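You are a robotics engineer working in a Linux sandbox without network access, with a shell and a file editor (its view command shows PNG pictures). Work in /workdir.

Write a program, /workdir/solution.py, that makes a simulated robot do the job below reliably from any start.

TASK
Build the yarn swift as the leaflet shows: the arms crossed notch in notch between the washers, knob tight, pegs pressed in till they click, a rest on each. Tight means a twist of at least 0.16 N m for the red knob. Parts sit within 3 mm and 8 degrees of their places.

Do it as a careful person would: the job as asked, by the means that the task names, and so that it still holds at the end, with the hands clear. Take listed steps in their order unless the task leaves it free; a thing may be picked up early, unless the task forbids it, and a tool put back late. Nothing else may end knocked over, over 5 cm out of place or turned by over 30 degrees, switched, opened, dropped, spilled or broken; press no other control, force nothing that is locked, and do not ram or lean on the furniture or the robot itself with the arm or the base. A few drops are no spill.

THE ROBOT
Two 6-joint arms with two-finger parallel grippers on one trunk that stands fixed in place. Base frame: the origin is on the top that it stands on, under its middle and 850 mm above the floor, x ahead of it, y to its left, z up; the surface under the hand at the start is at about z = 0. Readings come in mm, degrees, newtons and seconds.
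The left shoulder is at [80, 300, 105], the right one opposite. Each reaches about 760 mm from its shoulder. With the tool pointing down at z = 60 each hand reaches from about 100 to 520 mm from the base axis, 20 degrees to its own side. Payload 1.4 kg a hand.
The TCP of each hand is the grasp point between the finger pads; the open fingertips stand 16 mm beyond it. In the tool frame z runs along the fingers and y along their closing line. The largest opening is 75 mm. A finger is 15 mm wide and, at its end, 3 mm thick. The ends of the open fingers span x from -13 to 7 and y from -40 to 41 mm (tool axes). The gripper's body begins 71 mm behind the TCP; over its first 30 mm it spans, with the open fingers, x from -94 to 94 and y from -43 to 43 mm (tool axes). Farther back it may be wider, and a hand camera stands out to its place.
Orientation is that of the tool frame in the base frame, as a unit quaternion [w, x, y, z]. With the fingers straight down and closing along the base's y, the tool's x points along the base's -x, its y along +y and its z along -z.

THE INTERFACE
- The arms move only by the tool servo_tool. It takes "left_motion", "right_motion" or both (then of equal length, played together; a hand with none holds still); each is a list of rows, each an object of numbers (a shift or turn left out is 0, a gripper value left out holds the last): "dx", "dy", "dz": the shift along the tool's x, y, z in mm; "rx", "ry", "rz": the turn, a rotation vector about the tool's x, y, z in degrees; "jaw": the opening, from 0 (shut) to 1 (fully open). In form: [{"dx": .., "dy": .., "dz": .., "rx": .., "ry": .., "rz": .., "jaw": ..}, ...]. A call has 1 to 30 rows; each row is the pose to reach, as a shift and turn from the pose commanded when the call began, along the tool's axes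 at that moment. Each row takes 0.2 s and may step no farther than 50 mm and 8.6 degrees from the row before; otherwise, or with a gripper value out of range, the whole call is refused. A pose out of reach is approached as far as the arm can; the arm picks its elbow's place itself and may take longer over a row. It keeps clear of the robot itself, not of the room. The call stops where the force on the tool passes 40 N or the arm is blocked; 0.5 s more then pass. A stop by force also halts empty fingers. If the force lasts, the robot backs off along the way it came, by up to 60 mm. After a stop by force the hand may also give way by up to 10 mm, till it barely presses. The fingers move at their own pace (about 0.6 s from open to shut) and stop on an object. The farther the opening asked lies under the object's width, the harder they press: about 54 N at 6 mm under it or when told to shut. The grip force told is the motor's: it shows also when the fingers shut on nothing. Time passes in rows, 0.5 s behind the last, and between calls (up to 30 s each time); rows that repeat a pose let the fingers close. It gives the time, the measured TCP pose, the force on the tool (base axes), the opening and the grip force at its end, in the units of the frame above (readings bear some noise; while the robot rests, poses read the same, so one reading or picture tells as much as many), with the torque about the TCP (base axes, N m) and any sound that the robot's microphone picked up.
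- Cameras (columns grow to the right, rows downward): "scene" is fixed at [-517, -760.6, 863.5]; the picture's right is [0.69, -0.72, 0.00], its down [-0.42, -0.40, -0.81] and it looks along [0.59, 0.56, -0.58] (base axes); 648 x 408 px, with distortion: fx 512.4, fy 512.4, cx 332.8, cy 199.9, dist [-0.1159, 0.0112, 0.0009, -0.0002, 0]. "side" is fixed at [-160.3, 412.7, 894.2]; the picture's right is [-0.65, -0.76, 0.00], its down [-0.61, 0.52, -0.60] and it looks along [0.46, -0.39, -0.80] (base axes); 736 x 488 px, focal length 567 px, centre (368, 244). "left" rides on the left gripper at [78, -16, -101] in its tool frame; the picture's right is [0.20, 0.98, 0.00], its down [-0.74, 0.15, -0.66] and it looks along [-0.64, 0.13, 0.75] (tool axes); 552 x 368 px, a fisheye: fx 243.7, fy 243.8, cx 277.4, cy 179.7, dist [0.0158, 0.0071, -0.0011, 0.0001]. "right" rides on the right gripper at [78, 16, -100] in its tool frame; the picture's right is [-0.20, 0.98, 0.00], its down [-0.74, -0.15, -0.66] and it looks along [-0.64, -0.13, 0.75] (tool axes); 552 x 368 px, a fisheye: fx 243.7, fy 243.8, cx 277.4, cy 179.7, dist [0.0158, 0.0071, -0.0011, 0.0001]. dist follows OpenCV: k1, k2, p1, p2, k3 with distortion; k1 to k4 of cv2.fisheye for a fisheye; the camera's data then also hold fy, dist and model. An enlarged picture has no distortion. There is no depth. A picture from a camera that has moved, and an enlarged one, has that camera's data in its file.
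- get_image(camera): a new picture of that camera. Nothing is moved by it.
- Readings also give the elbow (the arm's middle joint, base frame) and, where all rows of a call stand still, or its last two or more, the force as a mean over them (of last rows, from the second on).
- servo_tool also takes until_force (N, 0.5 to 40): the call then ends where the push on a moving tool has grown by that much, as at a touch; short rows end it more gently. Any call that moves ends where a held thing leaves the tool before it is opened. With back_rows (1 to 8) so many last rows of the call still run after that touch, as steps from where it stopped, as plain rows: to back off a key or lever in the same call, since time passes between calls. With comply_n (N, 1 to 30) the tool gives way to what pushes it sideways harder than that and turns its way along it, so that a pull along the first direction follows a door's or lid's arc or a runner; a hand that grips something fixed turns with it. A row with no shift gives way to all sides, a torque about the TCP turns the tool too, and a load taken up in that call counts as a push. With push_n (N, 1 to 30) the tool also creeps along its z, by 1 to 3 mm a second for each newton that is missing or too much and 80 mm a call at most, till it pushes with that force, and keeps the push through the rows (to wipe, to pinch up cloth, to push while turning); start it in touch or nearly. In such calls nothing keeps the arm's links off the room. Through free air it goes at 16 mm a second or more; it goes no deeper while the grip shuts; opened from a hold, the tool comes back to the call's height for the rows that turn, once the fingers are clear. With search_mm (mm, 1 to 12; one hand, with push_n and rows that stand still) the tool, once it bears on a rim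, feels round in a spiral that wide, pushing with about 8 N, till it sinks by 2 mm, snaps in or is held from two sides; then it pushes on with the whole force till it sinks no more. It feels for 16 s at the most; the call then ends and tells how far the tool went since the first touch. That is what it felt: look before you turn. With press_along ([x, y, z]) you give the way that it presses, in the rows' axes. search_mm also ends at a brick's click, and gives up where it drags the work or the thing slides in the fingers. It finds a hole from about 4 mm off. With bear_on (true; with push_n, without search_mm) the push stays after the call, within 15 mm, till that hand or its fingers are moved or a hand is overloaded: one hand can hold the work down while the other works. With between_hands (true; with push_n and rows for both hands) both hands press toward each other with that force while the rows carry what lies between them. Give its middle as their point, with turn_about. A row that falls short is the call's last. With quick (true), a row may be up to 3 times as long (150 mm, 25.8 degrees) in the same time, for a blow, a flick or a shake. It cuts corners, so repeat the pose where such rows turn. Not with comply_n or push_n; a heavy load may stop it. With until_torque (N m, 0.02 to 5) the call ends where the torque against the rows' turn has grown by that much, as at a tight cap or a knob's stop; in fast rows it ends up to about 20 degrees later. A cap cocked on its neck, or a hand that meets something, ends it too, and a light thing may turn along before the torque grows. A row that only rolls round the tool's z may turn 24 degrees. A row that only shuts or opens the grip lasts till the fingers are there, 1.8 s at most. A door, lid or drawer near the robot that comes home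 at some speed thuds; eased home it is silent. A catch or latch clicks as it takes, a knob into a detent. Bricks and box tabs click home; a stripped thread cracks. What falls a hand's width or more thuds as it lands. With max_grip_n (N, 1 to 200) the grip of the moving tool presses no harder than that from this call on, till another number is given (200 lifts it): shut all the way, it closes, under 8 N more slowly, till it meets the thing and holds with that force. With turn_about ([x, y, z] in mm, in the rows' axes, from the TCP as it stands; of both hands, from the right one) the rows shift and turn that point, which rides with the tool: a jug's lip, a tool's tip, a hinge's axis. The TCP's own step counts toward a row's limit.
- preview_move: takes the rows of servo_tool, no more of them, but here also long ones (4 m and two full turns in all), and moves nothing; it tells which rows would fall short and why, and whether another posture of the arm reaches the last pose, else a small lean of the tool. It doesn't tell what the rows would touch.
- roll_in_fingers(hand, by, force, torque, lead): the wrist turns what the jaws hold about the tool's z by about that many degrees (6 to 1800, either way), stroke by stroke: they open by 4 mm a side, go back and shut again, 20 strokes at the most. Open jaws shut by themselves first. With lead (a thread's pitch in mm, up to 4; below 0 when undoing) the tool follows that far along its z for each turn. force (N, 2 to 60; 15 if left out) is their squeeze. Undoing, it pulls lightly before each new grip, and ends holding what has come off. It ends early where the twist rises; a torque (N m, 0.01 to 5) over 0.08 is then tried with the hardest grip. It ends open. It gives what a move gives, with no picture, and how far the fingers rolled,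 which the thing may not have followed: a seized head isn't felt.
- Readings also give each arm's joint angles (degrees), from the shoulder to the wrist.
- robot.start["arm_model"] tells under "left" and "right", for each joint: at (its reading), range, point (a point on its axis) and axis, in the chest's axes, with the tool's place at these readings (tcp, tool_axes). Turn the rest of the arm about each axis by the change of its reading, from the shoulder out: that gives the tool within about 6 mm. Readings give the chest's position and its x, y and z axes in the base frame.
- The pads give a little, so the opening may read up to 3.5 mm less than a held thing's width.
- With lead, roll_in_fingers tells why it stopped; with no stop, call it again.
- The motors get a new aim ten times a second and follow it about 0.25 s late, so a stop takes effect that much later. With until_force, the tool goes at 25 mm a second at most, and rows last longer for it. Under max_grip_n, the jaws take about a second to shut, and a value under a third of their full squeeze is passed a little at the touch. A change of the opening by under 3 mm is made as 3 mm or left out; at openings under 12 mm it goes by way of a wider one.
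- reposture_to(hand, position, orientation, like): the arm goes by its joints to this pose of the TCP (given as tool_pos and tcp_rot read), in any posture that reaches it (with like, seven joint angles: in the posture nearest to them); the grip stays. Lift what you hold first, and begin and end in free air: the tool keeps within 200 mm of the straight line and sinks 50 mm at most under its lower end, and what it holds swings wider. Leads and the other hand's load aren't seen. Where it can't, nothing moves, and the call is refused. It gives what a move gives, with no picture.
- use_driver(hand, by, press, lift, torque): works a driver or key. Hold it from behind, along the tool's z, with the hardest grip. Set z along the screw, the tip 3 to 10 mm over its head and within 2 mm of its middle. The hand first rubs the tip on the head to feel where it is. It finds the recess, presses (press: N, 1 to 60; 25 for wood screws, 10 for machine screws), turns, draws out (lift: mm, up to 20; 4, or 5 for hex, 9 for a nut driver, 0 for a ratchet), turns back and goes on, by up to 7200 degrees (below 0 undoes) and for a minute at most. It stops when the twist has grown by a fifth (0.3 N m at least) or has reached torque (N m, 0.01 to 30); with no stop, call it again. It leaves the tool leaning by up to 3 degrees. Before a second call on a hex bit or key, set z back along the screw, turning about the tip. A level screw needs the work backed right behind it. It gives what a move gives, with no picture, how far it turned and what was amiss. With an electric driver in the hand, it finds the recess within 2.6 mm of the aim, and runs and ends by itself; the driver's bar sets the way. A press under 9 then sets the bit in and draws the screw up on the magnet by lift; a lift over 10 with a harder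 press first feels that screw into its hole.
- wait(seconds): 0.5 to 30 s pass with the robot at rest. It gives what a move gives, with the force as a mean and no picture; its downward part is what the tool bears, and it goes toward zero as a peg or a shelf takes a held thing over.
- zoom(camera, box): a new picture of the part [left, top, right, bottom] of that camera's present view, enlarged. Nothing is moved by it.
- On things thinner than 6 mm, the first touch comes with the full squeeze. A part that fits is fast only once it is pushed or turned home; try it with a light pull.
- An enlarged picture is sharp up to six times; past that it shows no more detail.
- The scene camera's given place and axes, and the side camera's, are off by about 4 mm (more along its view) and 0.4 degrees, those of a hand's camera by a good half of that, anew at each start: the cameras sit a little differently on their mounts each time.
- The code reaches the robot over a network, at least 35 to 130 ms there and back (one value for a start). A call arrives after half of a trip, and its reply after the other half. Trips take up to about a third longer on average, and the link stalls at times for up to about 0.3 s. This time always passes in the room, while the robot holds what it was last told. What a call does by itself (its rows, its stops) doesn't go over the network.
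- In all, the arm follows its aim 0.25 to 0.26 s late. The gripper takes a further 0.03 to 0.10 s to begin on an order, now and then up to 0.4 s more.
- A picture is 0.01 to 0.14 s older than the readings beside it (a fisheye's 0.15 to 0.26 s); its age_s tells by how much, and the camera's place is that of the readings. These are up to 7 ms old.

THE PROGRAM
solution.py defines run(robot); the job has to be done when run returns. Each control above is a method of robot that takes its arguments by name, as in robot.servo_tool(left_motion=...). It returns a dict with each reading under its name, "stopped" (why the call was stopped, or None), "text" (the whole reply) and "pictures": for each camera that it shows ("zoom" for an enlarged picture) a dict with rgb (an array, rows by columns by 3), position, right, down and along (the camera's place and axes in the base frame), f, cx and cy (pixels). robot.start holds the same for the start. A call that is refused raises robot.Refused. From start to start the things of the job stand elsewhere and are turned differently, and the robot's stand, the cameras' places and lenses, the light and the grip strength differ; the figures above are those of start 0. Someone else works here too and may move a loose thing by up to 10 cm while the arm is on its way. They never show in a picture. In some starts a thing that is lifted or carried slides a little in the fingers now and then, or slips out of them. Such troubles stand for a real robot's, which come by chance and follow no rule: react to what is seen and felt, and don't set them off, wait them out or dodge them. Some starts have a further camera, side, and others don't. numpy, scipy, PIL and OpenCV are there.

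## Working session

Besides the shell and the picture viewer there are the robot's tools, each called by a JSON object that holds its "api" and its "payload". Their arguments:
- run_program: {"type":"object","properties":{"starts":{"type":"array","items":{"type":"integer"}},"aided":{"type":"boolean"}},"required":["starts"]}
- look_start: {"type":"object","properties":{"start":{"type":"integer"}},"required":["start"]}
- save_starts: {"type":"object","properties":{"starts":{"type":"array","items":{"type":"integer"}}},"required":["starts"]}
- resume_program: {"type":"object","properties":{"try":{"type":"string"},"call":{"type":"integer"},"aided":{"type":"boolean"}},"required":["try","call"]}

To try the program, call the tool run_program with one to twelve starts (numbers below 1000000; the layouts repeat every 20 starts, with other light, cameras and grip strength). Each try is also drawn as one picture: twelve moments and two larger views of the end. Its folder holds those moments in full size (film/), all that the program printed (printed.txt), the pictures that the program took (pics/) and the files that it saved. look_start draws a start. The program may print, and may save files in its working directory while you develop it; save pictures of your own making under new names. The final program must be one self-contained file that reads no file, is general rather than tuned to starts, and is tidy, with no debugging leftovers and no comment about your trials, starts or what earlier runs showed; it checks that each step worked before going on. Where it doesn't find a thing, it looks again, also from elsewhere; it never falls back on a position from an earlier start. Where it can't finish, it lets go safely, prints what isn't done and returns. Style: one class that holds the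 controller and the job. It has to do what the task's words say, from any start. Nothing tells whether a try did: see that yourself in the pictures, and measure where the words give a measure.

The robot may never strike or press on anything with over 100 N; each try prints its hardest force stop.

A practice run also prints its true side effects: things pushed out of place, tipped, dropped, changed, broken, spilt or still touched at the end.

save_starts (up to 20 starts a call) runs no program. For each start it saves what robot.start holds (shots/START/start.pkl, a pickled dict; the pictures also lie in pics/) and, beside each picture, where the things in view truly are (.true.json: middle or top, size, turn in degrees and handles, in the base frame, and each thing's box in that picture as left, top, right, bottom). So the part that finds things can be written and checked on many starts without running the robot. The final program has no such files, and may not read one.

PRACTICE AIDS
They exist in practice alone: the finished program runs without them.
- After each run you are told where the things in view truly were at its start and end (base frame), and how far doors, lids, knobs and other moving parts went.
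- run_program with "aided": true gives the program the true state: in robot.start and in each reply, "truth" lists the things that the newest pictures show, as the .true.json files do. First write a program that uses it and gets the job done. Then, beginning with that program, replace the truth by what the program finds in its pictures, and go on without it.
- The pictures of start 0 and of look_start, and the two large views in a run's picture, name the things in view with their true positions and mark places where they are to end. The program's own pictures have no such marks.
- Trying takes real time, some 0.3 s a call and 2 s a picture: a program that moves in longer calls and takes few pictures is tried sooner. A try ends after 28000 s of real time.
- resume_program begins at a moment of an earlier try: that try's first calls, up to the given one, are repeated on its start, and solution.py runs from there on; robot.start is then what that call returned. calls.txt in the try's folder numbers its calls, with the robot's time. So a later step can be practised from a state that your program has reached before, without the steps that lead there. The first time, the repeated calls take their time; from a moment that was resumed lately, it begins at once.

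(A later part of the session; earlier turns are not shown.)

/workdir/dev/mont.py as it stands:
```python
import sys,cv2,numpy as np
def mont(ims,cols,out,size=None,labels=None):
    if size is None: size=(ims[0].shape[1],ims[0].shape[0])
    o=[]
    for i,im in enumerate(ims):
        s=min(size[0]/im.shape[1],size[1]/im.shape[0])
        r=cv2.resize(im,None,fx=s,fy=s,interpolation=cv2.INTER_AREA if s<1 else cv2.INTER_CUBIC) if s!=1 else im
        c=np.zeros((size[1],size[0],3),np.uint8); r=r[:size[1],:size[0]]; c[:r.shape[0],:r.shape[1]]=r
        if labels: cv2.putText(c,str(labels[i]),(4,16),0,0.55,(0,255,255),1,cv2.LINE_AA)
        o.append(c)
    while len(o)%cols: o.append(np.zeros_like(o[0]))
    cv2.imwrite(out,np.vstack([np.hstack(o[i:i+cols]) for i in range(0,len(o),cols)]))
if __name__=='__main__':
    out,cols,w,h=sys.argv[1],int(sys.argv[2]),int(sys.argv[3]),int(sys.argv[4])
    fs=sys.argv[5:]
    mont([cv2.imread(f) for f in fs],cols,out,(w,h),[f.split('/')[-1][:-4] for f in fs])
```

```bash
cd /workdir; ls; ls src dev; cat src/core.py
```

```text
dev
pics
runs
shots
solution.py
src
start0
dev:
common.py
exp.py
mk.sh
mont.py
off.py
vis.py

src:
core.py
find.py
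see.py
"""Builds the yarn swift: washer, crossed arms, washer, knob, four pegs, four rests.

Lengths are in mm and angles in degrees; poses are 4x4 matrices. The parts are
found by colour in the hand cameras and measured by fitting their edges. The same
fits tell how far the joints lie from their readings.
"""
from itertools import count, product
from types import SimpleNamespace as Bag

import cv2
import numpy as np
from scipy.linalg import block_diag
from scipy.spatial.transform import Rotation

inv, norm = np.linalg.inv, np.linalg.norm


def frame(at=(0, 0, 0), turn=(0, 0, 0)):
    """The pose with this position and rotation vector."""
    pose = np.eye(4)
    pose[:3, :3] = cv2.Rodrigues(np.radians(np.array(turn, float)))[0]
    pose[:3, 3] = at
    return pose


def turn_of(pose):
    return Rotation.from_matrix(pose[:3, :3]).as_rotvec(degrees=True)


def carried(pose, points):
    """Points as placed by one pose, or by each of a stack of poses."""
    return np.asarray(points) @ np.swapaxes(pose[..., :3, :3], -1, -2) + (
        pose[:3, 3] if pose.ndim == 2 else pose[:, None, :3, 3])


def nudged(pose, shift=(0, 0, 0), turn=(0, 0, 0), about=None):
    """The pose turned about a point (its own origin by default), then shifted."""
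    about = pose[:3, 3] if about is None else np.asarray(about, float)
    return frame(about + shift, turn) @ frame(-about) @ pose


def pointing(at, yaw, lean):
    """A tool pose with the fingers down, leaning towards the heading yaw."""
    return frame(at, (0, 0, yaw)) @ frame(turn=(0, 180 - lean, 0))


def heading(vector):
    return np.degrees(np.arctan2(vector[1], vector[0]))


def wrapped(angle, period=360):
    return (angle + period / 2) % period - period / 2


def slant(pose):
    return np.degrees(np.arccos(np.clip(pose[2, 2], -1, 1)))


def segment(a, b, gap=1.5):
    """Edge samples along a line, each a point and its tangent."""
    a, b = np.array(a, float), np.array(b, float)
    size = max(2, round(norm(b - a) / gap))
    along = (np.arange(size)[:, None] + .5) / size
    return np.hstack([a + (b - a) * along, np.tile((b - a) / norm(b - a), (size, 1))])


def circle(radius, z, x=0):
    angle = np.linspace(0, 2 * np.pi, int(np.clip(5 * radius, 24, 160)), endpoint=False)
    cos, sin, flat = np.cos(angle), np.sin(angle), 0 * angle
    return np.c_[x + radius * cos, radius * sin, flat + z, -sin, cos, flat]


def ring(radius, z):
    return circle(radius, z)[::int(np.clip(5 * radius, 24, 160)) // 8, :3]


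def turned_shape(profile, bore=0):
    """A round part, given by (radius, height) corners from its foot up."""
    radii, heights = np.array(profile, float).T
    rims = profile + [(bore, 0), (bore, heights[-1])] * bool(bore)

    def inside(p):
        return np.hypot(p[..., 0], p[..., 1]) < np.interp(p[..., 2], heights, radii) - .25

    wide, edges = radii.max(), np.vstack([circle(r, z) for r, z in rims])
    skin = [circle(np.interp(z, heights, radii), z)[::6, :3] for z in np.arange(0, heights[-1], 6)]
    return Bag(edges=edges, skin=np.vstack([edges[::4, :3], *skin]), profile=profile, inside=inside,
               low=np.array([-wide, -wide, 0]), high=np.array([wide, wide, heights[-1]]))


def arm_shape(notch_up):
    """A swift arm along x, with its notch, its bore and its two peg holes."""
    side = [(-130, 0), (130, 0), (130, 18), (15.4, 18), (15.4, 8.85), (-15.4, 8.85), (-15.4, 18), (-130, 18)]
    holes = [(5.5, 0, 0), (5.5, 8.85, 0)] + [(4.2, z, x) for z in (0, 18) for x in (-112, 112)]
    edges = [circle(*hole) for hole in holes]
    for (x0, z0), (x1, z1) in zip(side, side[1:] + side[:1]):
        edges += [segment((x0, y, z0), (x1, y, z1), 2.5) for y in (-15, 15)]
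        edges += [segment((x0, -15, z0), (x0, 15, z0), 2)]
    edges = np.vstack(edges)
    if not notch_up:
        edges = edges * [1, 1, -1, 1, 1, -1] + [0, 0, 18, 0, 0, 0]

    def inside(p):
        return (np.abs(p[..., 0]) > 15.6) | ((p[..., 2] if notch_up else 18 - p[..., 2]) < 8.6)

    return Bag(edges=edges, skin=np.array(list(product(range(-130, 131, 10), (-15, 0, 15), (0, 18))), float),
               profile=[], inside=inside, low=np.array([-130, -15, 0]), high=np.array([130, 15, 18]))


def gripper_shape(opening):
    """The gripper in the tool frame: the outline of its fingertips, its skin and the space that it hides."""
    outline = [((6.7, 2.8, 13.5), (6.55, 6.4, -6)), ((6.6, 2.1, 15.1), (6.25, .9, 15)),
               ((4.9, -.1, 14.85), (-3.4, -.1, 14.8)), ((-5.8, -.1, 13.3), (-17.6, -.1, 0))]
    edges = [segment(*[(x, side * (opening / 2 + y), z) for x, y, z in ends], gap=1)
             for ends in outline for side in (-1, 1)]

    def thickness(back):
        return 3.5 + .19 * back + .25 * np.maximum(back - 35, 0)

    def inside(p):
        back, out = 16 - p[..., 2], np.abs(p[..., 1]) - opening / 2
        return (back > 85) | ((out > -.8) & (out < thickness(back)) & (p[..., 0] > -6.5 - .9 * back))

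    skin = [(x, side * (opening / 2 + out), 16 - back) for back in (0, 8, 18, 30, 45, 60) for side in (-1, 1)
            for out in (0, thickness(back)) for x in np.linspace(6.5, -4.5 - .9 * back, 2 + back // 12)]
    skin += product(np.linspace(-94, 10, 7), np.linspace(-43, 43, 6), (-71, -105, -140))
    skin += product((40, 60, 80, 100), np.linspace(-43, 43, 6), (-80, -110))
    return Bag(edges=np.vstack(edges), skin=np.array(skin), profile=[], inside=inside,
               low=np.array([-80, -opening / 2 - 35, -110]), high=np.array([8, opening / 2 + 35, 16.5]))


def kind(shape, colour, spread, body, around=(), width=0):
    """A kind of part. Its colour is (log red/green, log blue/green, log brightness), as seen at the
    body points and not at those around; width is what the jaws span."""
    return Bag(shape=shape, colour=np.array(colour), spread=np.array(spread), width=width,
               body=np.array(body, float), around=np.array(around, float).reshape(-1, 3))


ARM_HOLES = [(0, 0, 14), (-112, 0, 18), (112, 0, 18)]
KINDS = {
    'base': kind(turned_shape([(70, 1), (70.2, 8.5), (66.3, 11), (66, 14), (20, 15), (18, 49), (17, 50), (5, 50),
                               (5, 86), (4, 87.5), (4, 99), (3, 101)]),
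                 (.36, -.47, 4.8), (.11, .12, .6), [(0, 0, 30), *ring(58, 12), *ring(35, 12)], ring(84, 5)),
    'washer': kind(turned_shape([(16, 0), (16, 9)], bore=5.45),
                   (.02, -.05, 5.45), (.07, .1, .35), ring(11, 8), ring(25, 5), 32),
    'dark arm': kind(arm_shape(notch_up=True), (.36, -.25, 4.4), (.13, .13, .6), ARM_HOLES, width=30),
    'pale arm': kind(arm_shape(notch_up=False), (.13, -.27, 5.3), (.1, .14, .4), ARM_HOLES, width=30),
    'knob': kind(turned_shape([(10, 0), (10, 5), (14.6, 6), (14.6, 19.5), (11, 23)]),
                 (1., -.05, 4.4), (.35, .13, .7), ring(8, 12), ring(26, 12), 29),
    'peg': kind(turned_shape([(3, 0), (3.9, 1.5), (3.9, 11), (6.95, 11), (6.95, 92), (3.5, 99)]),
                (.45, -.6, 4.4), (.13, .16, .7), [(0, 0, z) for z in (50, 16, 28, 40, 62, 74, 86, 94)],
                [(0, 0, -8), (0, 0, 114), *[(0, y, z) for y in (-14, 14) for z in (30, 55, 80)]], 14),
    'rest': kind(turned_shape([(19, 0), (19, 9), (11.5, 16)], bore=7.6),
                 (-.75, -.04, 4.6), (.35, .13, .7), ring(14, 9), ring(28, 6), 38),
}
```

```bash
cd /workdir; cat src/see.py
```

```text
class SwiftBuilder:
    JOINTS = [0, 1, 3, 4, 5, 6]
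    COUNT = {'washer': 2, 'peg': 4, 'rest': 4}
    BOARD, RACK = 8, 17
    SIGHT = 400

    def __init__(self, robot):
        self.robot = robot
        self.now = robot.start
        self.left, self.right = self.new_hand('left'), self.new_hand('right')
        self.parts, self.numbers = [], count()

    def new_hand(self, side):
        model, chest = self.now['arm_model'][side], np.array(self.now['chest position'])
        zero, limits, points, axes = (np.array(model[key], float)[self.JOINTS]
                                      for key in ('at', 'range', 'point', 'axis'))
        tool = frame(model['tcp'] + chest, Rotation.from_matrix(np.array(model['tool_axes']).T).as_rotvec(degrees=True))
        hand = Bag(side=side, zero=zero, limits=limits, points=points + chest, axes=axes / norm(axes, axis=1)[:, None],
                   tool=tool, bias=np.zeros(9), seen_at=zero, held=None)
        causes = block_diag(np.diag([.5, .7, .8, 2.5, 2, 2.5]), 2 * np.eye(3))
        causes[6:, :6] = -self.forward(hand, zero)[1][:3] @ causes[:6, :6]
        hand.doubt = causes @ causes.T
        hand.foot = hand.points[0] * [1, 1, 0]
        hand.aim = self.read_pose(hand)
        hand.told_mount = inv(hand.aim) @ self.camera_pose(self.now['pictures'][side])
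        hand.mount = hand.told_mount
        return hand

    # Kinematics

    def read(self, hand, name):
        return np.array(self.now[f'{hand.side}_{name}'], float)

    def read_pose(self, hand):
        turn = Rotation.from_quat(np.roll(self.read(hand, 'tcp_rot'), -1)).as_rotvec(degrees=True)
        return frame(self.read(hand, 'tool_pos'), turn)

    @staticmethod
    def forward(hand, joints):
        """The tool's pose at these joint angles, and its shift and turn per degree of each joint."""
        link, points, axes = np.eye(4), [], []
        for point, axis, angle in zip(hand.points, hand.axes, joints - hand.zero):
            points.append(carried(link, point))
            axes.append(link[:3, :3] @ axis)
            link = link @ frame(point, axis * angle) @ frame(-point)
        tool = link @ hand.tool
        return tool, np.hstack([np.radians(np.cross(axes, tool[:3, 3] - points)), axes]).T

    def true_tool(self, hand, joints):
        """Like forward, but with the bias: six joint offsets and a shift of the whole arm."""
        tool, rates = self.forward(hand, joints + hand.bias[:6])
        return frame(hand.bias[6:]) @ tool, np.hstack([rates, np.eye(6, 3)])

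    def solve(self, hand, pose, joints=None):
        """The joint angles that come nearest to a pose."""
        joints = hand.zero if joints is None else joints
        weight = np.array([1, 1, 1, 3.5, 3.5, 3.5]) ** 2
        for _ in range(40):
            tool, rates = self.forward(hand, joints)
            miss = np.r_[pose[:3, 3] - tool[:3, 3], turn_of(pose @ inv(tool))]
            if np.abs(miss).max() < .002:
                break
            step = np.linalg.solve(rates.T * weight @ rates + .01 * np.eye(6), rates.T * weight @ miss)
            joints = joints + step * min(1, 25 / np.abs(step).max())
        return joints

    # Pictures

    @staticmethod
    def camera_pose(picture):
        axes = np.array([picture['right'], picture['down'], picture['along']], float).T
        return frame(picture['position'], Rotation.from_matrix(axes).as_rotvec(degrees=True))

    def view_of(self, hand, picture):
        joints = self.solve(hand, self.camera_pose(picture) @ inv(hand.told_mount))
        drift = .1 + .003 * min(norm(joints - hand.seen_at), 80)
        hand.doubt, hand.seen_at = hand.doubt + drift ** 2 * np.eye(9), joints
        return Bag(hand=hand, joints=joints, image=cv2.GaussianBlur(picture['rgb'].astype(np.float32), (0, 0), .7),
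                   focal=np.array([picture['f'], picture.get('fy', picture['f'])]),
                   centre=np.array([picture['cx'], picture['cy']]),
                   fisheye=picture['dist'] if picture.get('model') == 'fisheye' else None,
                   fingers=Bag(shape=gripper_shape(float(self.read(hand, 'width'))), pose=np.eye(4), hand=hand))

    def parent_in_camera(self, view, part=None):
        """Takes points of the frame that a part's pose is given in (room or tool) to the camera's frame."""
        if part is not None and part.hand is view.hand:
            return inv(view.hand.mount)
        return inv(self.true_tool(view.hand, view.joints)[0] @ view.hand.mount)

    @staticmethod
    def project(view, points):
        across, depth = points[..., :2], points[..., 2:]
        if view.fisheye is None:
            return across / np.maximum(depth, 1) * view.focal + view.centre
        off = norm(across, axis=-1, keepdims=True) + 1e-9
        angle = np.arctan2(off, depth)
        return across / off * angle * np.polyval([*view.fisheye[::-1], 1], angle ** 2) * view.focal + view.centre

    @staticmethod
    def colours(image, pixels):
        pixels = pixels.astype(np.float32)
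        return cv2.remap(image, pixels[..., 0], pixels[..., 1], cv2.INTER_LINEAR, borderMode=cv2.BORDER_REPLICATE)

    def contrast(self, image, pixels, step):
        """The relative change of colour from one side of these pixels to the other."""
        a, b = self.colours(image, pixels + step), self.colours(image, pixels - step)
        return norm(a - b, axis=-1) / (100 + (a + b).mean(axis=(-1, -2), keepdims=True)[..., 0] / 2)

    def in_picture(self, view, points, margin=4):
        pixels = self.project(view, points)
        return ((pixels > margin).all(-1) & (pixels < np.array(view.image.shape[1::-1]) - 1 - margin).all(-1)
                & (points[..., 2] > .48 * norm(points, axis=-1)))

    def hidden(self, view, points, parts):
        """Which points of the camera's frame lie behind one of these parts."""
        covered = np.zeros(len(points), bool)
        for part in parts:
            back = inv(self.parent_in_camera(view, part) @ part.pose)
            eye, rays = back[:3, 3], points @ back[:3, :3].T + 1e-9
            walls = (np.array([part.shape.low + .2, part.shape.high - .2])[:, None] - eye) / rays
            enter, leave = walls.min(0).max(1).clip(0), walls.max(0).min(1).clip(None, 1)
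            hit = np.flatnonzero((enter < leave) & ~covered)
            depths = np.linspace(enter[hit], leave[hit], 40)
            covered[hit] = part.shape.inside(eye + depths[..., None] * rays[hit]).any(0)
        return covered

    def outline(self, view, part, others=()):
        """The edge samples of a part that should be in sight, in its own frame."""
        placed = self.parent_in_camera(view, part) @ part.pose
        eye, edges = inv(placed)[:3, 3], [part.shape.edges]
        for (r0, z0), (r1, z1) in zip(part.shape.profile, part.shape.profile[1:]):
            if z1 - z0 > 2:
                graze = (r0 + (r1 - r0) * (eye[2] - z0) / (z1 - z0)) / np.hypot(*eye[:2])
                for side in (-1, 1) if abs(graze) < 1 else ():
                    angle = np.arctan2(eye[1], eye[0]) + side * np.arccos(graze)
                    ends = [(r * np.cos(angle), r * np.sin(angle), z) for r, z in ((r0, z0), (r1, z1))]
                    edges.append(segment(*ends))
        edges = np.vstack(edges)
        edges = edges[self.in_picture(view, carried(placed, edges[:, :3]))]
        if part is view.fingers:
            return edges
        blockers = [view.fingers, part] + [other for other in others if other is not part]
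        return edges[~self.hidden(view, carried(placed, edges[:, :3]), blockers)]

    def traced(self, view, placed, edges):
        """Edge samples as pixels, with their normals in the picture."""
        pixels = self.project(view, carried(placed, edges[:, :3]))
        along = self.project(view, carried(placed, edges[:, :3] + .2 * edges[:, 3:])) - pixels
        return pixels, along[..., ::-1] * [1, -1] / (norm(along, axis=-1, keepdims=True) + 1e-9)

    def edge_scores(self, view, placements, edges, blur):
        """How well the edge samples lie on edges of the picture under each placement."""
        edges = edges[::len(edges) // 150 + 1]
        pixels, normals = self.traced(view, placements, edges)
        image = cv2.GaussianBlur(view.image, (0, 0), blur / 2)
        return np.tanh(self.contrast(image, pixels, normals * blur) / .2).mean(-1)

    def nearest_edges(self, view, pixels, normals, span):
        """How far along its normal each sample finds an edge, and how clear that edge is."""
        offsets = np.arange(-span - 1, span + 1.01, .5)
        change = self.contrast(view.image, pixels[:, None] + normals[:, None] * offsets[:, None], normals[:, None])
        before, peak, after = change[:, :-2], change[:, 1:-1], change[:, 2:]
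        clear = np.where((peak > before) & (peak >= after), np.tanh(np.maximum(peak - .02, 0) / .08), 0)
        best = np.arange(len(pixels)), (clear * np.exp(-(offsets[1:-1] / span) ** 2)).argmax(1)
        bend = np.minimum(before[best] - 2 * peak[best] + after[best], -1e-9)
        return offsets[1:-1][best[1]] + np.clip(.25 * (before[best] - after[best]) / bend, -.5, .5), clear[best]

    def fit(self, view, parts, others=(), spans=(3, 2, 1.5, 1, .7, .7)):
        """Fits the joints' bias and the parts' poses to the picture; each part's play bounds its move.

        Sets part.match, the share of its outline that was found, and part.seen, that outline's size.
        """
        hand, starts, bias = view.hand, [part.pose for part in parts], view.hand.bias
        prior = block_diag(inv(hand.doubt), *[np.diag(np.array(part.play, float) ** -2) for part in parts])
        change = np.zeros(len(prior))
        for number, span in enumerate(spans):
            if number % 3 == 0:
                outlines = [self.outline(view, part, [*parts, *others]) for part in parts]
            tool, rates = self.true_tool(hand, view.joints)
            rows, misses, weights, scales = [np.zeros((0, len(prior)))], [[]], [[]], [[]]
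            for index, (part, edges) in enumerate(zip(parts, outlines)):
                part.seen, part.match = len(edges), 0
                if not len(edges):
                    continue
                parent, points = self.parent_in_camera(view, part), carried(part.pose, edges[:, :3])
                pixels, normals = self.traced(view, parent @ part.pose, edges)
                pull = np.stack([((self.project(view, carried(parent, points + .1 * axis)) - pixels) * normals).sum(1)
                                 for axis in np.eye(3)], 1) / .1
                per_mm = np.median(norm(pull, axis=1))
                miss, clear = self.nearest_edges(view, pixels, normals, max(1.5, span * per_mm))
                part.match = np.mean((clear > .2) & (np.abs(miss) < .7 + .15 * per_mm))
                row = np.zeros((len(edges), len(prior)))
                row[:, 6 * index + 9:6 * index + 15] = np.c_[pull, np.radians(np.cross(points - part.pose[:3, 3], pull))]
                if part.hand is not hand:
                    row[:, :9] = -np.c_[pull, np.radians(np.cross(points - tool[:3, 3], pull))] @ rates
                rows.append(row)
                misses.append(miss)
                weights.append(clear / (.6 + .25 * per_mm) ** 2)
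                scales.append(np.full(len(edges), max(.4, span * per_mm / 3)))
            rows, misses, weights, scales = (np.concatenate(x) for x in (rows, misses, weights, scales))
            step = np.zeros(len(prior))
            for _ in range(6):
                trust = weights / (1 + ((misses - rows @ step) / scales) ** 2)
                knowledge = prior + rows.T * trust @ rows
                step = np.linalg.solve(knowledge, rows.T * trust @ misses - prior @ change)
            change += step
            hand.bias = bias + change[:9]
            for part, start, move in zip(parts, starts, change[9:].reshape(-1, 6)):
                part.pose = nudged(start, move[:3], move[3:])
        hand.doubt = inv(knowledge)[:9, :9]

    def calibrate(self, view):
        """Corrects the camera's place on the hand by where the open fingertips are seen."""
        hand, fingers = view.hand, view.fingers
        across = np.arange(-4.8, 4.9, .8)
        placements = np.array([frame(shift) @ inv(hand.mount) for shift in product(across, across, range(-10, 11, 2))])
        fingers.pose = hand.mount @ placements[self.edge_scores(view, placements, fingers.shape.edges, 2.5).argmax()]
        fingers.play = (3, 3, 3, .01, .01, .01)
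        self.fit(view, [fingers], spans=(1, 1, .6, .6))
        if fingers.match > .7:
            hand.mount = inv(fingers.pose) @ hand.mount
```

```bash
cd /workdir; cat src/find.py; cat dev/off.py
```

```text
    # Finding and following the parts

    RESTING = (10, 10, .5, .5, .5, 10)
    HELD = (2, .6, 2, .7, 4, .7)

    def new_part(self, name, pose):
        return Bag(number=next(self.numbers), name=name, shape=KINDS[name].shape, pose=pose, attitude=pose,
                   play=self.RESTING, hand=None, parent=None, seat=None, match=0, seen=0)

    def loose(self, name=None):
        return [part for part in self.parts
                if part.parent is None and part.hand is None and name in (None, part.name)]

    def mounted(self, *names):
        return [part for part in self.parts if part.parent is not None and (not names or part.name in names)]

    def arrange(self, parts):
        """Puts mounted parts on their seats, and lays loose ones level."""
        for part in parts:
            if part.parent is not None:
                part.pose = part.parent.pose @ part.seat
            elif part.hand is None:
                yaw = heading((part.pose @ inv(part.attitude))[:, 0])
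                part.pose = nudged(part.attitude, (part.pose - part.attitude)[:3, 3] * [1, 1, 0], (0, 0, yaw))

    def sweep(self, view, parts, shifts=((0,), (0,), (0,)), turns=((0,), (0,), (0,)), about=None):
        """Gives the parts that common move, out of a grid, which lays their outlines best on the picture."""
        outlines = [(part.pose, self.outline(view, part, self.in_sight(view))) for part in parts]
        edges = np.vstack([np.c_[carried(pose, e[:, :3]), e[:, 3:] @ pose[:3, :3].T] for pose, e in outlines])
        if len(edges) < 12:
            return np.eye(4)
        parent, about = self.parent_in_camera(view, parts[0]), parts[0].pose[:3, 3] if about is None else about
        moves = np.array([nudged(np.eye(4), move[:3], move[3:], about) for move in product(*shifts, *turns)])
        blur = max(1.3, .8 * view.focal[0] / np.median(norm(carried(parent, edges[:, :3]), axis=1)))
        travel = norm(carried(moves, edges[::10, :3]) - edges[::10, :3], axis=-1).mean(1)
        move = moves[np.argmax(self.edge_scores(view, parent @ moves, edges, blur) - .003 * travel)]
        for part in parts:
            part.pose = move @ part.pose
        return move

    def in_sight(self, view):
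        return [part for part in self.parts if (part.hand is None or part.hand is view.hand) and self.in_picture(
            view, carried(self.parent_in_camera(view, part) @ part.pose, part.shape.skin[::5])).any()]

    def track(self, view, reach, only=None):
        """Finds the known parts again within reach of where they were; each one's match tells if it is there."""
        hand, grid = view.hand, np.linspace(-reach, reach, 2 * round(reach / 1.2) + 1)
        before = [(part, part.pose) for part in self.parts]
        self.arrange(self.parts)
        parts = [part for part in self.in_sight(view) if (only is None or part in only) and norm(
            carried(self.parent_in_camera(view, part) @ part.pose, part.shape.skin), axis=1).min() < self.SIGHT]
        for part in self.parts:
            part.match = part.seen = 0
        for part in parts:
            if part.hand is hand:
                self.sweep(view, [part], (np.arange(-5, 6), (-1, 0, 1), np.arange(-5, 6)),
                           ((0,), np.arange(-6, 7, 2), (0,)), about=np.zeros(3))
            elif part.parent is None:
                group = [part] + self.mounted('washer', 'knob') * (part.name == 'base')
                yaws = np.arange(-3, 4, 1.5) if 'arm' in part.name else (0,)
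                self.sweep(view, group, (grid, grid, (0,)), ((0,), (0,), yaws))
        self.track_cross(view, reach)
        bias, doubt, starts = hand.bias, hand.doubt, [part.pose for part in parts]
        self.fit(view, parts, self.in_sight(view))
        found = [part for part in parts if self.is_there(part)]
        if len(found) < len(parts):
            hand.bias, hand.doubt = bias, doubt
            for part, start in zip(parts, starts):
                part.pose = start
            self.fit(view, found, self.in_sight(view))
        for part, pose in before:
            if part.parent is None and part not in found:
                part.pose = pose
        arms = [arm for arm in self.mounted('dark arm', 'pale arm') if arm in found]
        if arms:
            arm = max(arms, key=lambda arm: arm.seen)
            self.spin_cross(heading((arm.pose @ inv(arm.parent.pose @ arm.seat))[:, 0]))

    def spin_cross(self, angle):
        for arm in self.mounted('dark arm', 'pale arm'):
            arm.seat = nudged(arm.seat, turn=(0, 0, angle))

    def track_cross(self, view, reach):
        """Seats the mounted parts on the base as now placed, and finds how the arms have swung and dipped."""
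        self.arrange(self.mounted())
        arms = self.mounted('dark arm', 'pale arm')
        if arms:
            self.sweep(view, arms, turns=((0,), (0,), np.arange(-reach - 2, reach + 2.1, .5)))
            for arm in arms:
                dips = np.arange(-4.5, 4.6, .5)
                self.sweep(view, [arm], turns=(dips, dips, (-1, -.5, 0, .5, 1)))
            self.arrange(self.mounted('peg', 'rest'))

    @staticmethod
    def is_there(part):
        return part.seen > 20 and part.match > .5

    def likeness(self, view, name):
        """For each pixel, how much it looks like this kind of part; for an arm, like one of its holes."""
        image, marks = view.image, 1
        if 'arm' in name:
            image = cv2.morphologyEx(image, cv2.MORPH_CLOSE, cv2.getStructuringElement(cv2.MORPH_ELLIPSE, (19, 19)))
            marks = np.clip((1 - view.image.sum(-1) / (image.sum(-1) + 1) - .15) / .25, 0, 1)
        red, green, blue = np.moveaxis(np.log(image + 8), -1, 0)
        colour = np.stack([red - green, blue - green, (red + green + blue) / 3], -1)
        alike = np.exp(-(((colour - KINDS[name].colour) / KINDS[name].spread) ** 2).sum(-1) / 4) * marks
        return cv2.dilate(alike.astype(np.float32), np.ones((7, 7) if 'arm' in name else (1, 1)))

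    def attitudes(self, name):
        """The ways in which a part may rest, over the origin."""
        if 'arm' in name:
            return [frame((0, 0, self.BOARD), (0, 0, yaw)) for yaw in range(0, 180, 2)]
        return [frame((0, 0, {'base': 0, 'peg': self.RACK}.get(name, self.BOARD)))]

    def candidates(self, view, name, most):
        """The likeliest poses for parts of this kind that are not known yet."""
        alike, room, sort = self.likeness(view, name), self.parent_in_camera(view), KINDS[name]

        def seen_at(points):
            points = carried(room, points.reshape(-1, 3)).reshape(points.shape)
            return self.colours(alike, self.project(view, points)) * self.in_picture(view, points, 0)

        table = np.dstack([*np.mgrid[90:540:3, -600:600:3], np.zeros((150, 400))])
        table = table[:, np.abs(table[0, :, 1] - inv(room)[1, 3]) < self.SIGHT]
        ranked = []
        for attitude in self.attitudes(name):
            points = carried(attitude, np.vstack([sort.body, sort.around]))
            spots = table[seen_at(table + points[0]) > .3]
            if len(spots):
                values = seen_at(spots[:30000, None] + points)
                around = values[:, len(sort.body):].sum(1) / max(1, len(sort.around))
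                scores = values[:, :len(sort.body)].mean(1) - around
                ranked += [(score, spot, attitude) for score, spot in zip(scores, spots) if score > .35]
        found, taken = [], []
        for _, spot, attitude in sorted(ranked, key=lambda entry: -entry[0]):
            if len(found) < most and all(norm(spot - other) > 20 for other in taken):
                taken.append(spot)
                part = self.new_part(name, frame(spot) @ attitude)
                body = carried(room @ part.pose, sort.body)
                if self.hidden(view, body, self.in_sight(view) + found).mean() < .5:
                    found.append(part)
        return found

    def discover(self, view, names):
        """Adds to the known parts those of these kinds that the picture shows."""
        new = {name: self.candidates(view, name, self.missing(name) + 2) for name in names if self.missing(name)}
        self.parts += [part for parts in new.values() for part in parts]
        self.track(view, 7)
        for name, parts in new.items():
            for part in sorted(parts, key=lambda part: part.match * np.sqrt(part.seen)):
                if self.missing(name) < 0 or not self.is_there(part):
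                    self.parts.remove(part)

    def missing(self, name):
        return self.COUNT.get(name, 1) - sum(part.name == name for part in self.parts)
# offline harness
import sys,pickle,os,json
os.chdir('/workdir'); sys.path.insert(0,'dev')
from mont import mont
exec(open('src/core.py').read()); exec(''.join(open(f'src/{n}.py').read()+'\n' for n in ('see','find','move','job') if os.path.exists(f'src/{n}.py')))
SHAPES={k:v.shape for k,v in KINDS.items()}
np.set_printoptions(precision=2,suppress=True,linewidth=170)
NAMES={'swift base':'base','nylon washer':'washer','dark swift arm':'dark arm','pale swift arm':'pale arm','red knob':'knob','swift peg':'peg','yarn rest':'rest'}
def builder(st):
    return SwiftBuilder(Bag(start=pickle.load(open(f'shots/{st}/start.pkl','rb'))))
def true_parts(T,play=(.4,.4,.3,.2,.2,.4)):
    return [Bag(name=NAMES[o['name']],shape=SHAPES[NAMES[o['name']]],pose=frame([*o['centre'][:2],o['foot_top_z'][0]],(0,0,o['yaw'])),hand=None,play=play) for o in T if o['name'] in NAMES]
def overlay(b,view,parts,sc=2,others=()):
    im=cv2.resize(np.clip(view.image[...,::-1],0,255).astype(np.uint8),None,fx=sc,fy=sc,interpolation=cv2.INTER_CUBIC)
    for p in parts:
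        e=b.outline(view,p,[*parts,*others])
        if not len(e): continue
        u,n=b.traced(view,b.parent_in_camera(view,p)@p.pose,e); m,c=b.nearest_edges(view,u,n,2)
        for (x,y),mm,cc in zip((u+.5)*sc-.5,m,c): cv2.circle(im,(int(round(x)),int(round(y))),1 if sc>1.5 else 0,(0,255,0) if abs(mm)<1 and cc>.2 else (0,0,255),-1)
    return im
def loadpic(path):
    p=json.load(open(path[:-4]+'.json')); p['rgb']=cv2.imread(path)[...,::-1].copy()
    return p
def refine(items,name,prof,fixed={},rounds=6,bore=0,spans=(2,1.5,1,.7,.5,.5),sig=.7):
    """items: (builder,view,part,bias,mount) ; regress profile corners"""
    prof=np.array(prof,float); p0=prof.copy()
    for it in range(rounds):
        sh=turned_shape([tuple(x) for x in prof],bore); A=[[] for _ in prof]
        for b,v,p,bias,mount in items:
            h=v.hand; h.bias=bias; h.mount=mount; h.doubt=np.eye(9)*1e-6; p.shape=sh; b.fit(v,[p],spans=spans if it==0 else spans[-3:])
            e=b.outline(v,p); pl=b.parent_in_camera(v,p)@p.pose; u,n=b.traced(v,pl,e); r=np.hypot(e[:,0],e[:,1])
            dr=((b.project(v,carried(pl,e[:,:3]+.1*np.c_[e[:,:2]/r[:,None],0*r]))-u)*n).sum(1)*10; dz=((b.project(v,carried(pl,e[:,:3]+[0,0,.1]))-u)*n).sum(1)*10
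            s=np.median(np.hypot(dr,dz)); m,c=b.nearest_edges(v,u,n,max(1.5,s*(1.2 if it<3 else .7)))
            for i,(ri,zi) in enumerate(prof):
                k=(np.abs(r-ri)<1e-6)&(np.abs(e[:,2]-zi)<1e-6); A[i].append(np.c_[dr[k]/s,dz[k]/s,m[k]/s,c[k]*min(s,3)**2,c[k]>.2])
        out=[]
        for i in range(len(prof)):
            a=np.vstack(A[i]); x=np.zeros(2)
            if len(a)<5: out.append('-'); continue
            for _ in range(8):
                w=a[:,3]/(1+((a[:,2]-a[:,:2]@x)/.25)**2); x=np.linalg.solve(a[:,:2].T*w@a[:,:2]+np.eye(2)*5/sig**2,a[:,:2].T*w@a[:,2]-(prof[i]-p0[i])*5/sig**2)
            prof[i]+=x; out.append('%d/%.2f/%.2f'%(len(a),a[:,4].mean(),np.median(np.abs(a[:,2]-a[:,:2]@x)[a[:,4]>0]) if a[:,4].any() else -1))
        for (i,j),val in fixed.items(): prof[i,j]=val
        prof[:,1]=np.maximum.accumulate(prof[:,1])
    print(name,[tuple(float(y) for y in np.round(x,2)) for x in prof],out,'match',np.mean([it[2].match for it in items]).round(2))
    return prof
```

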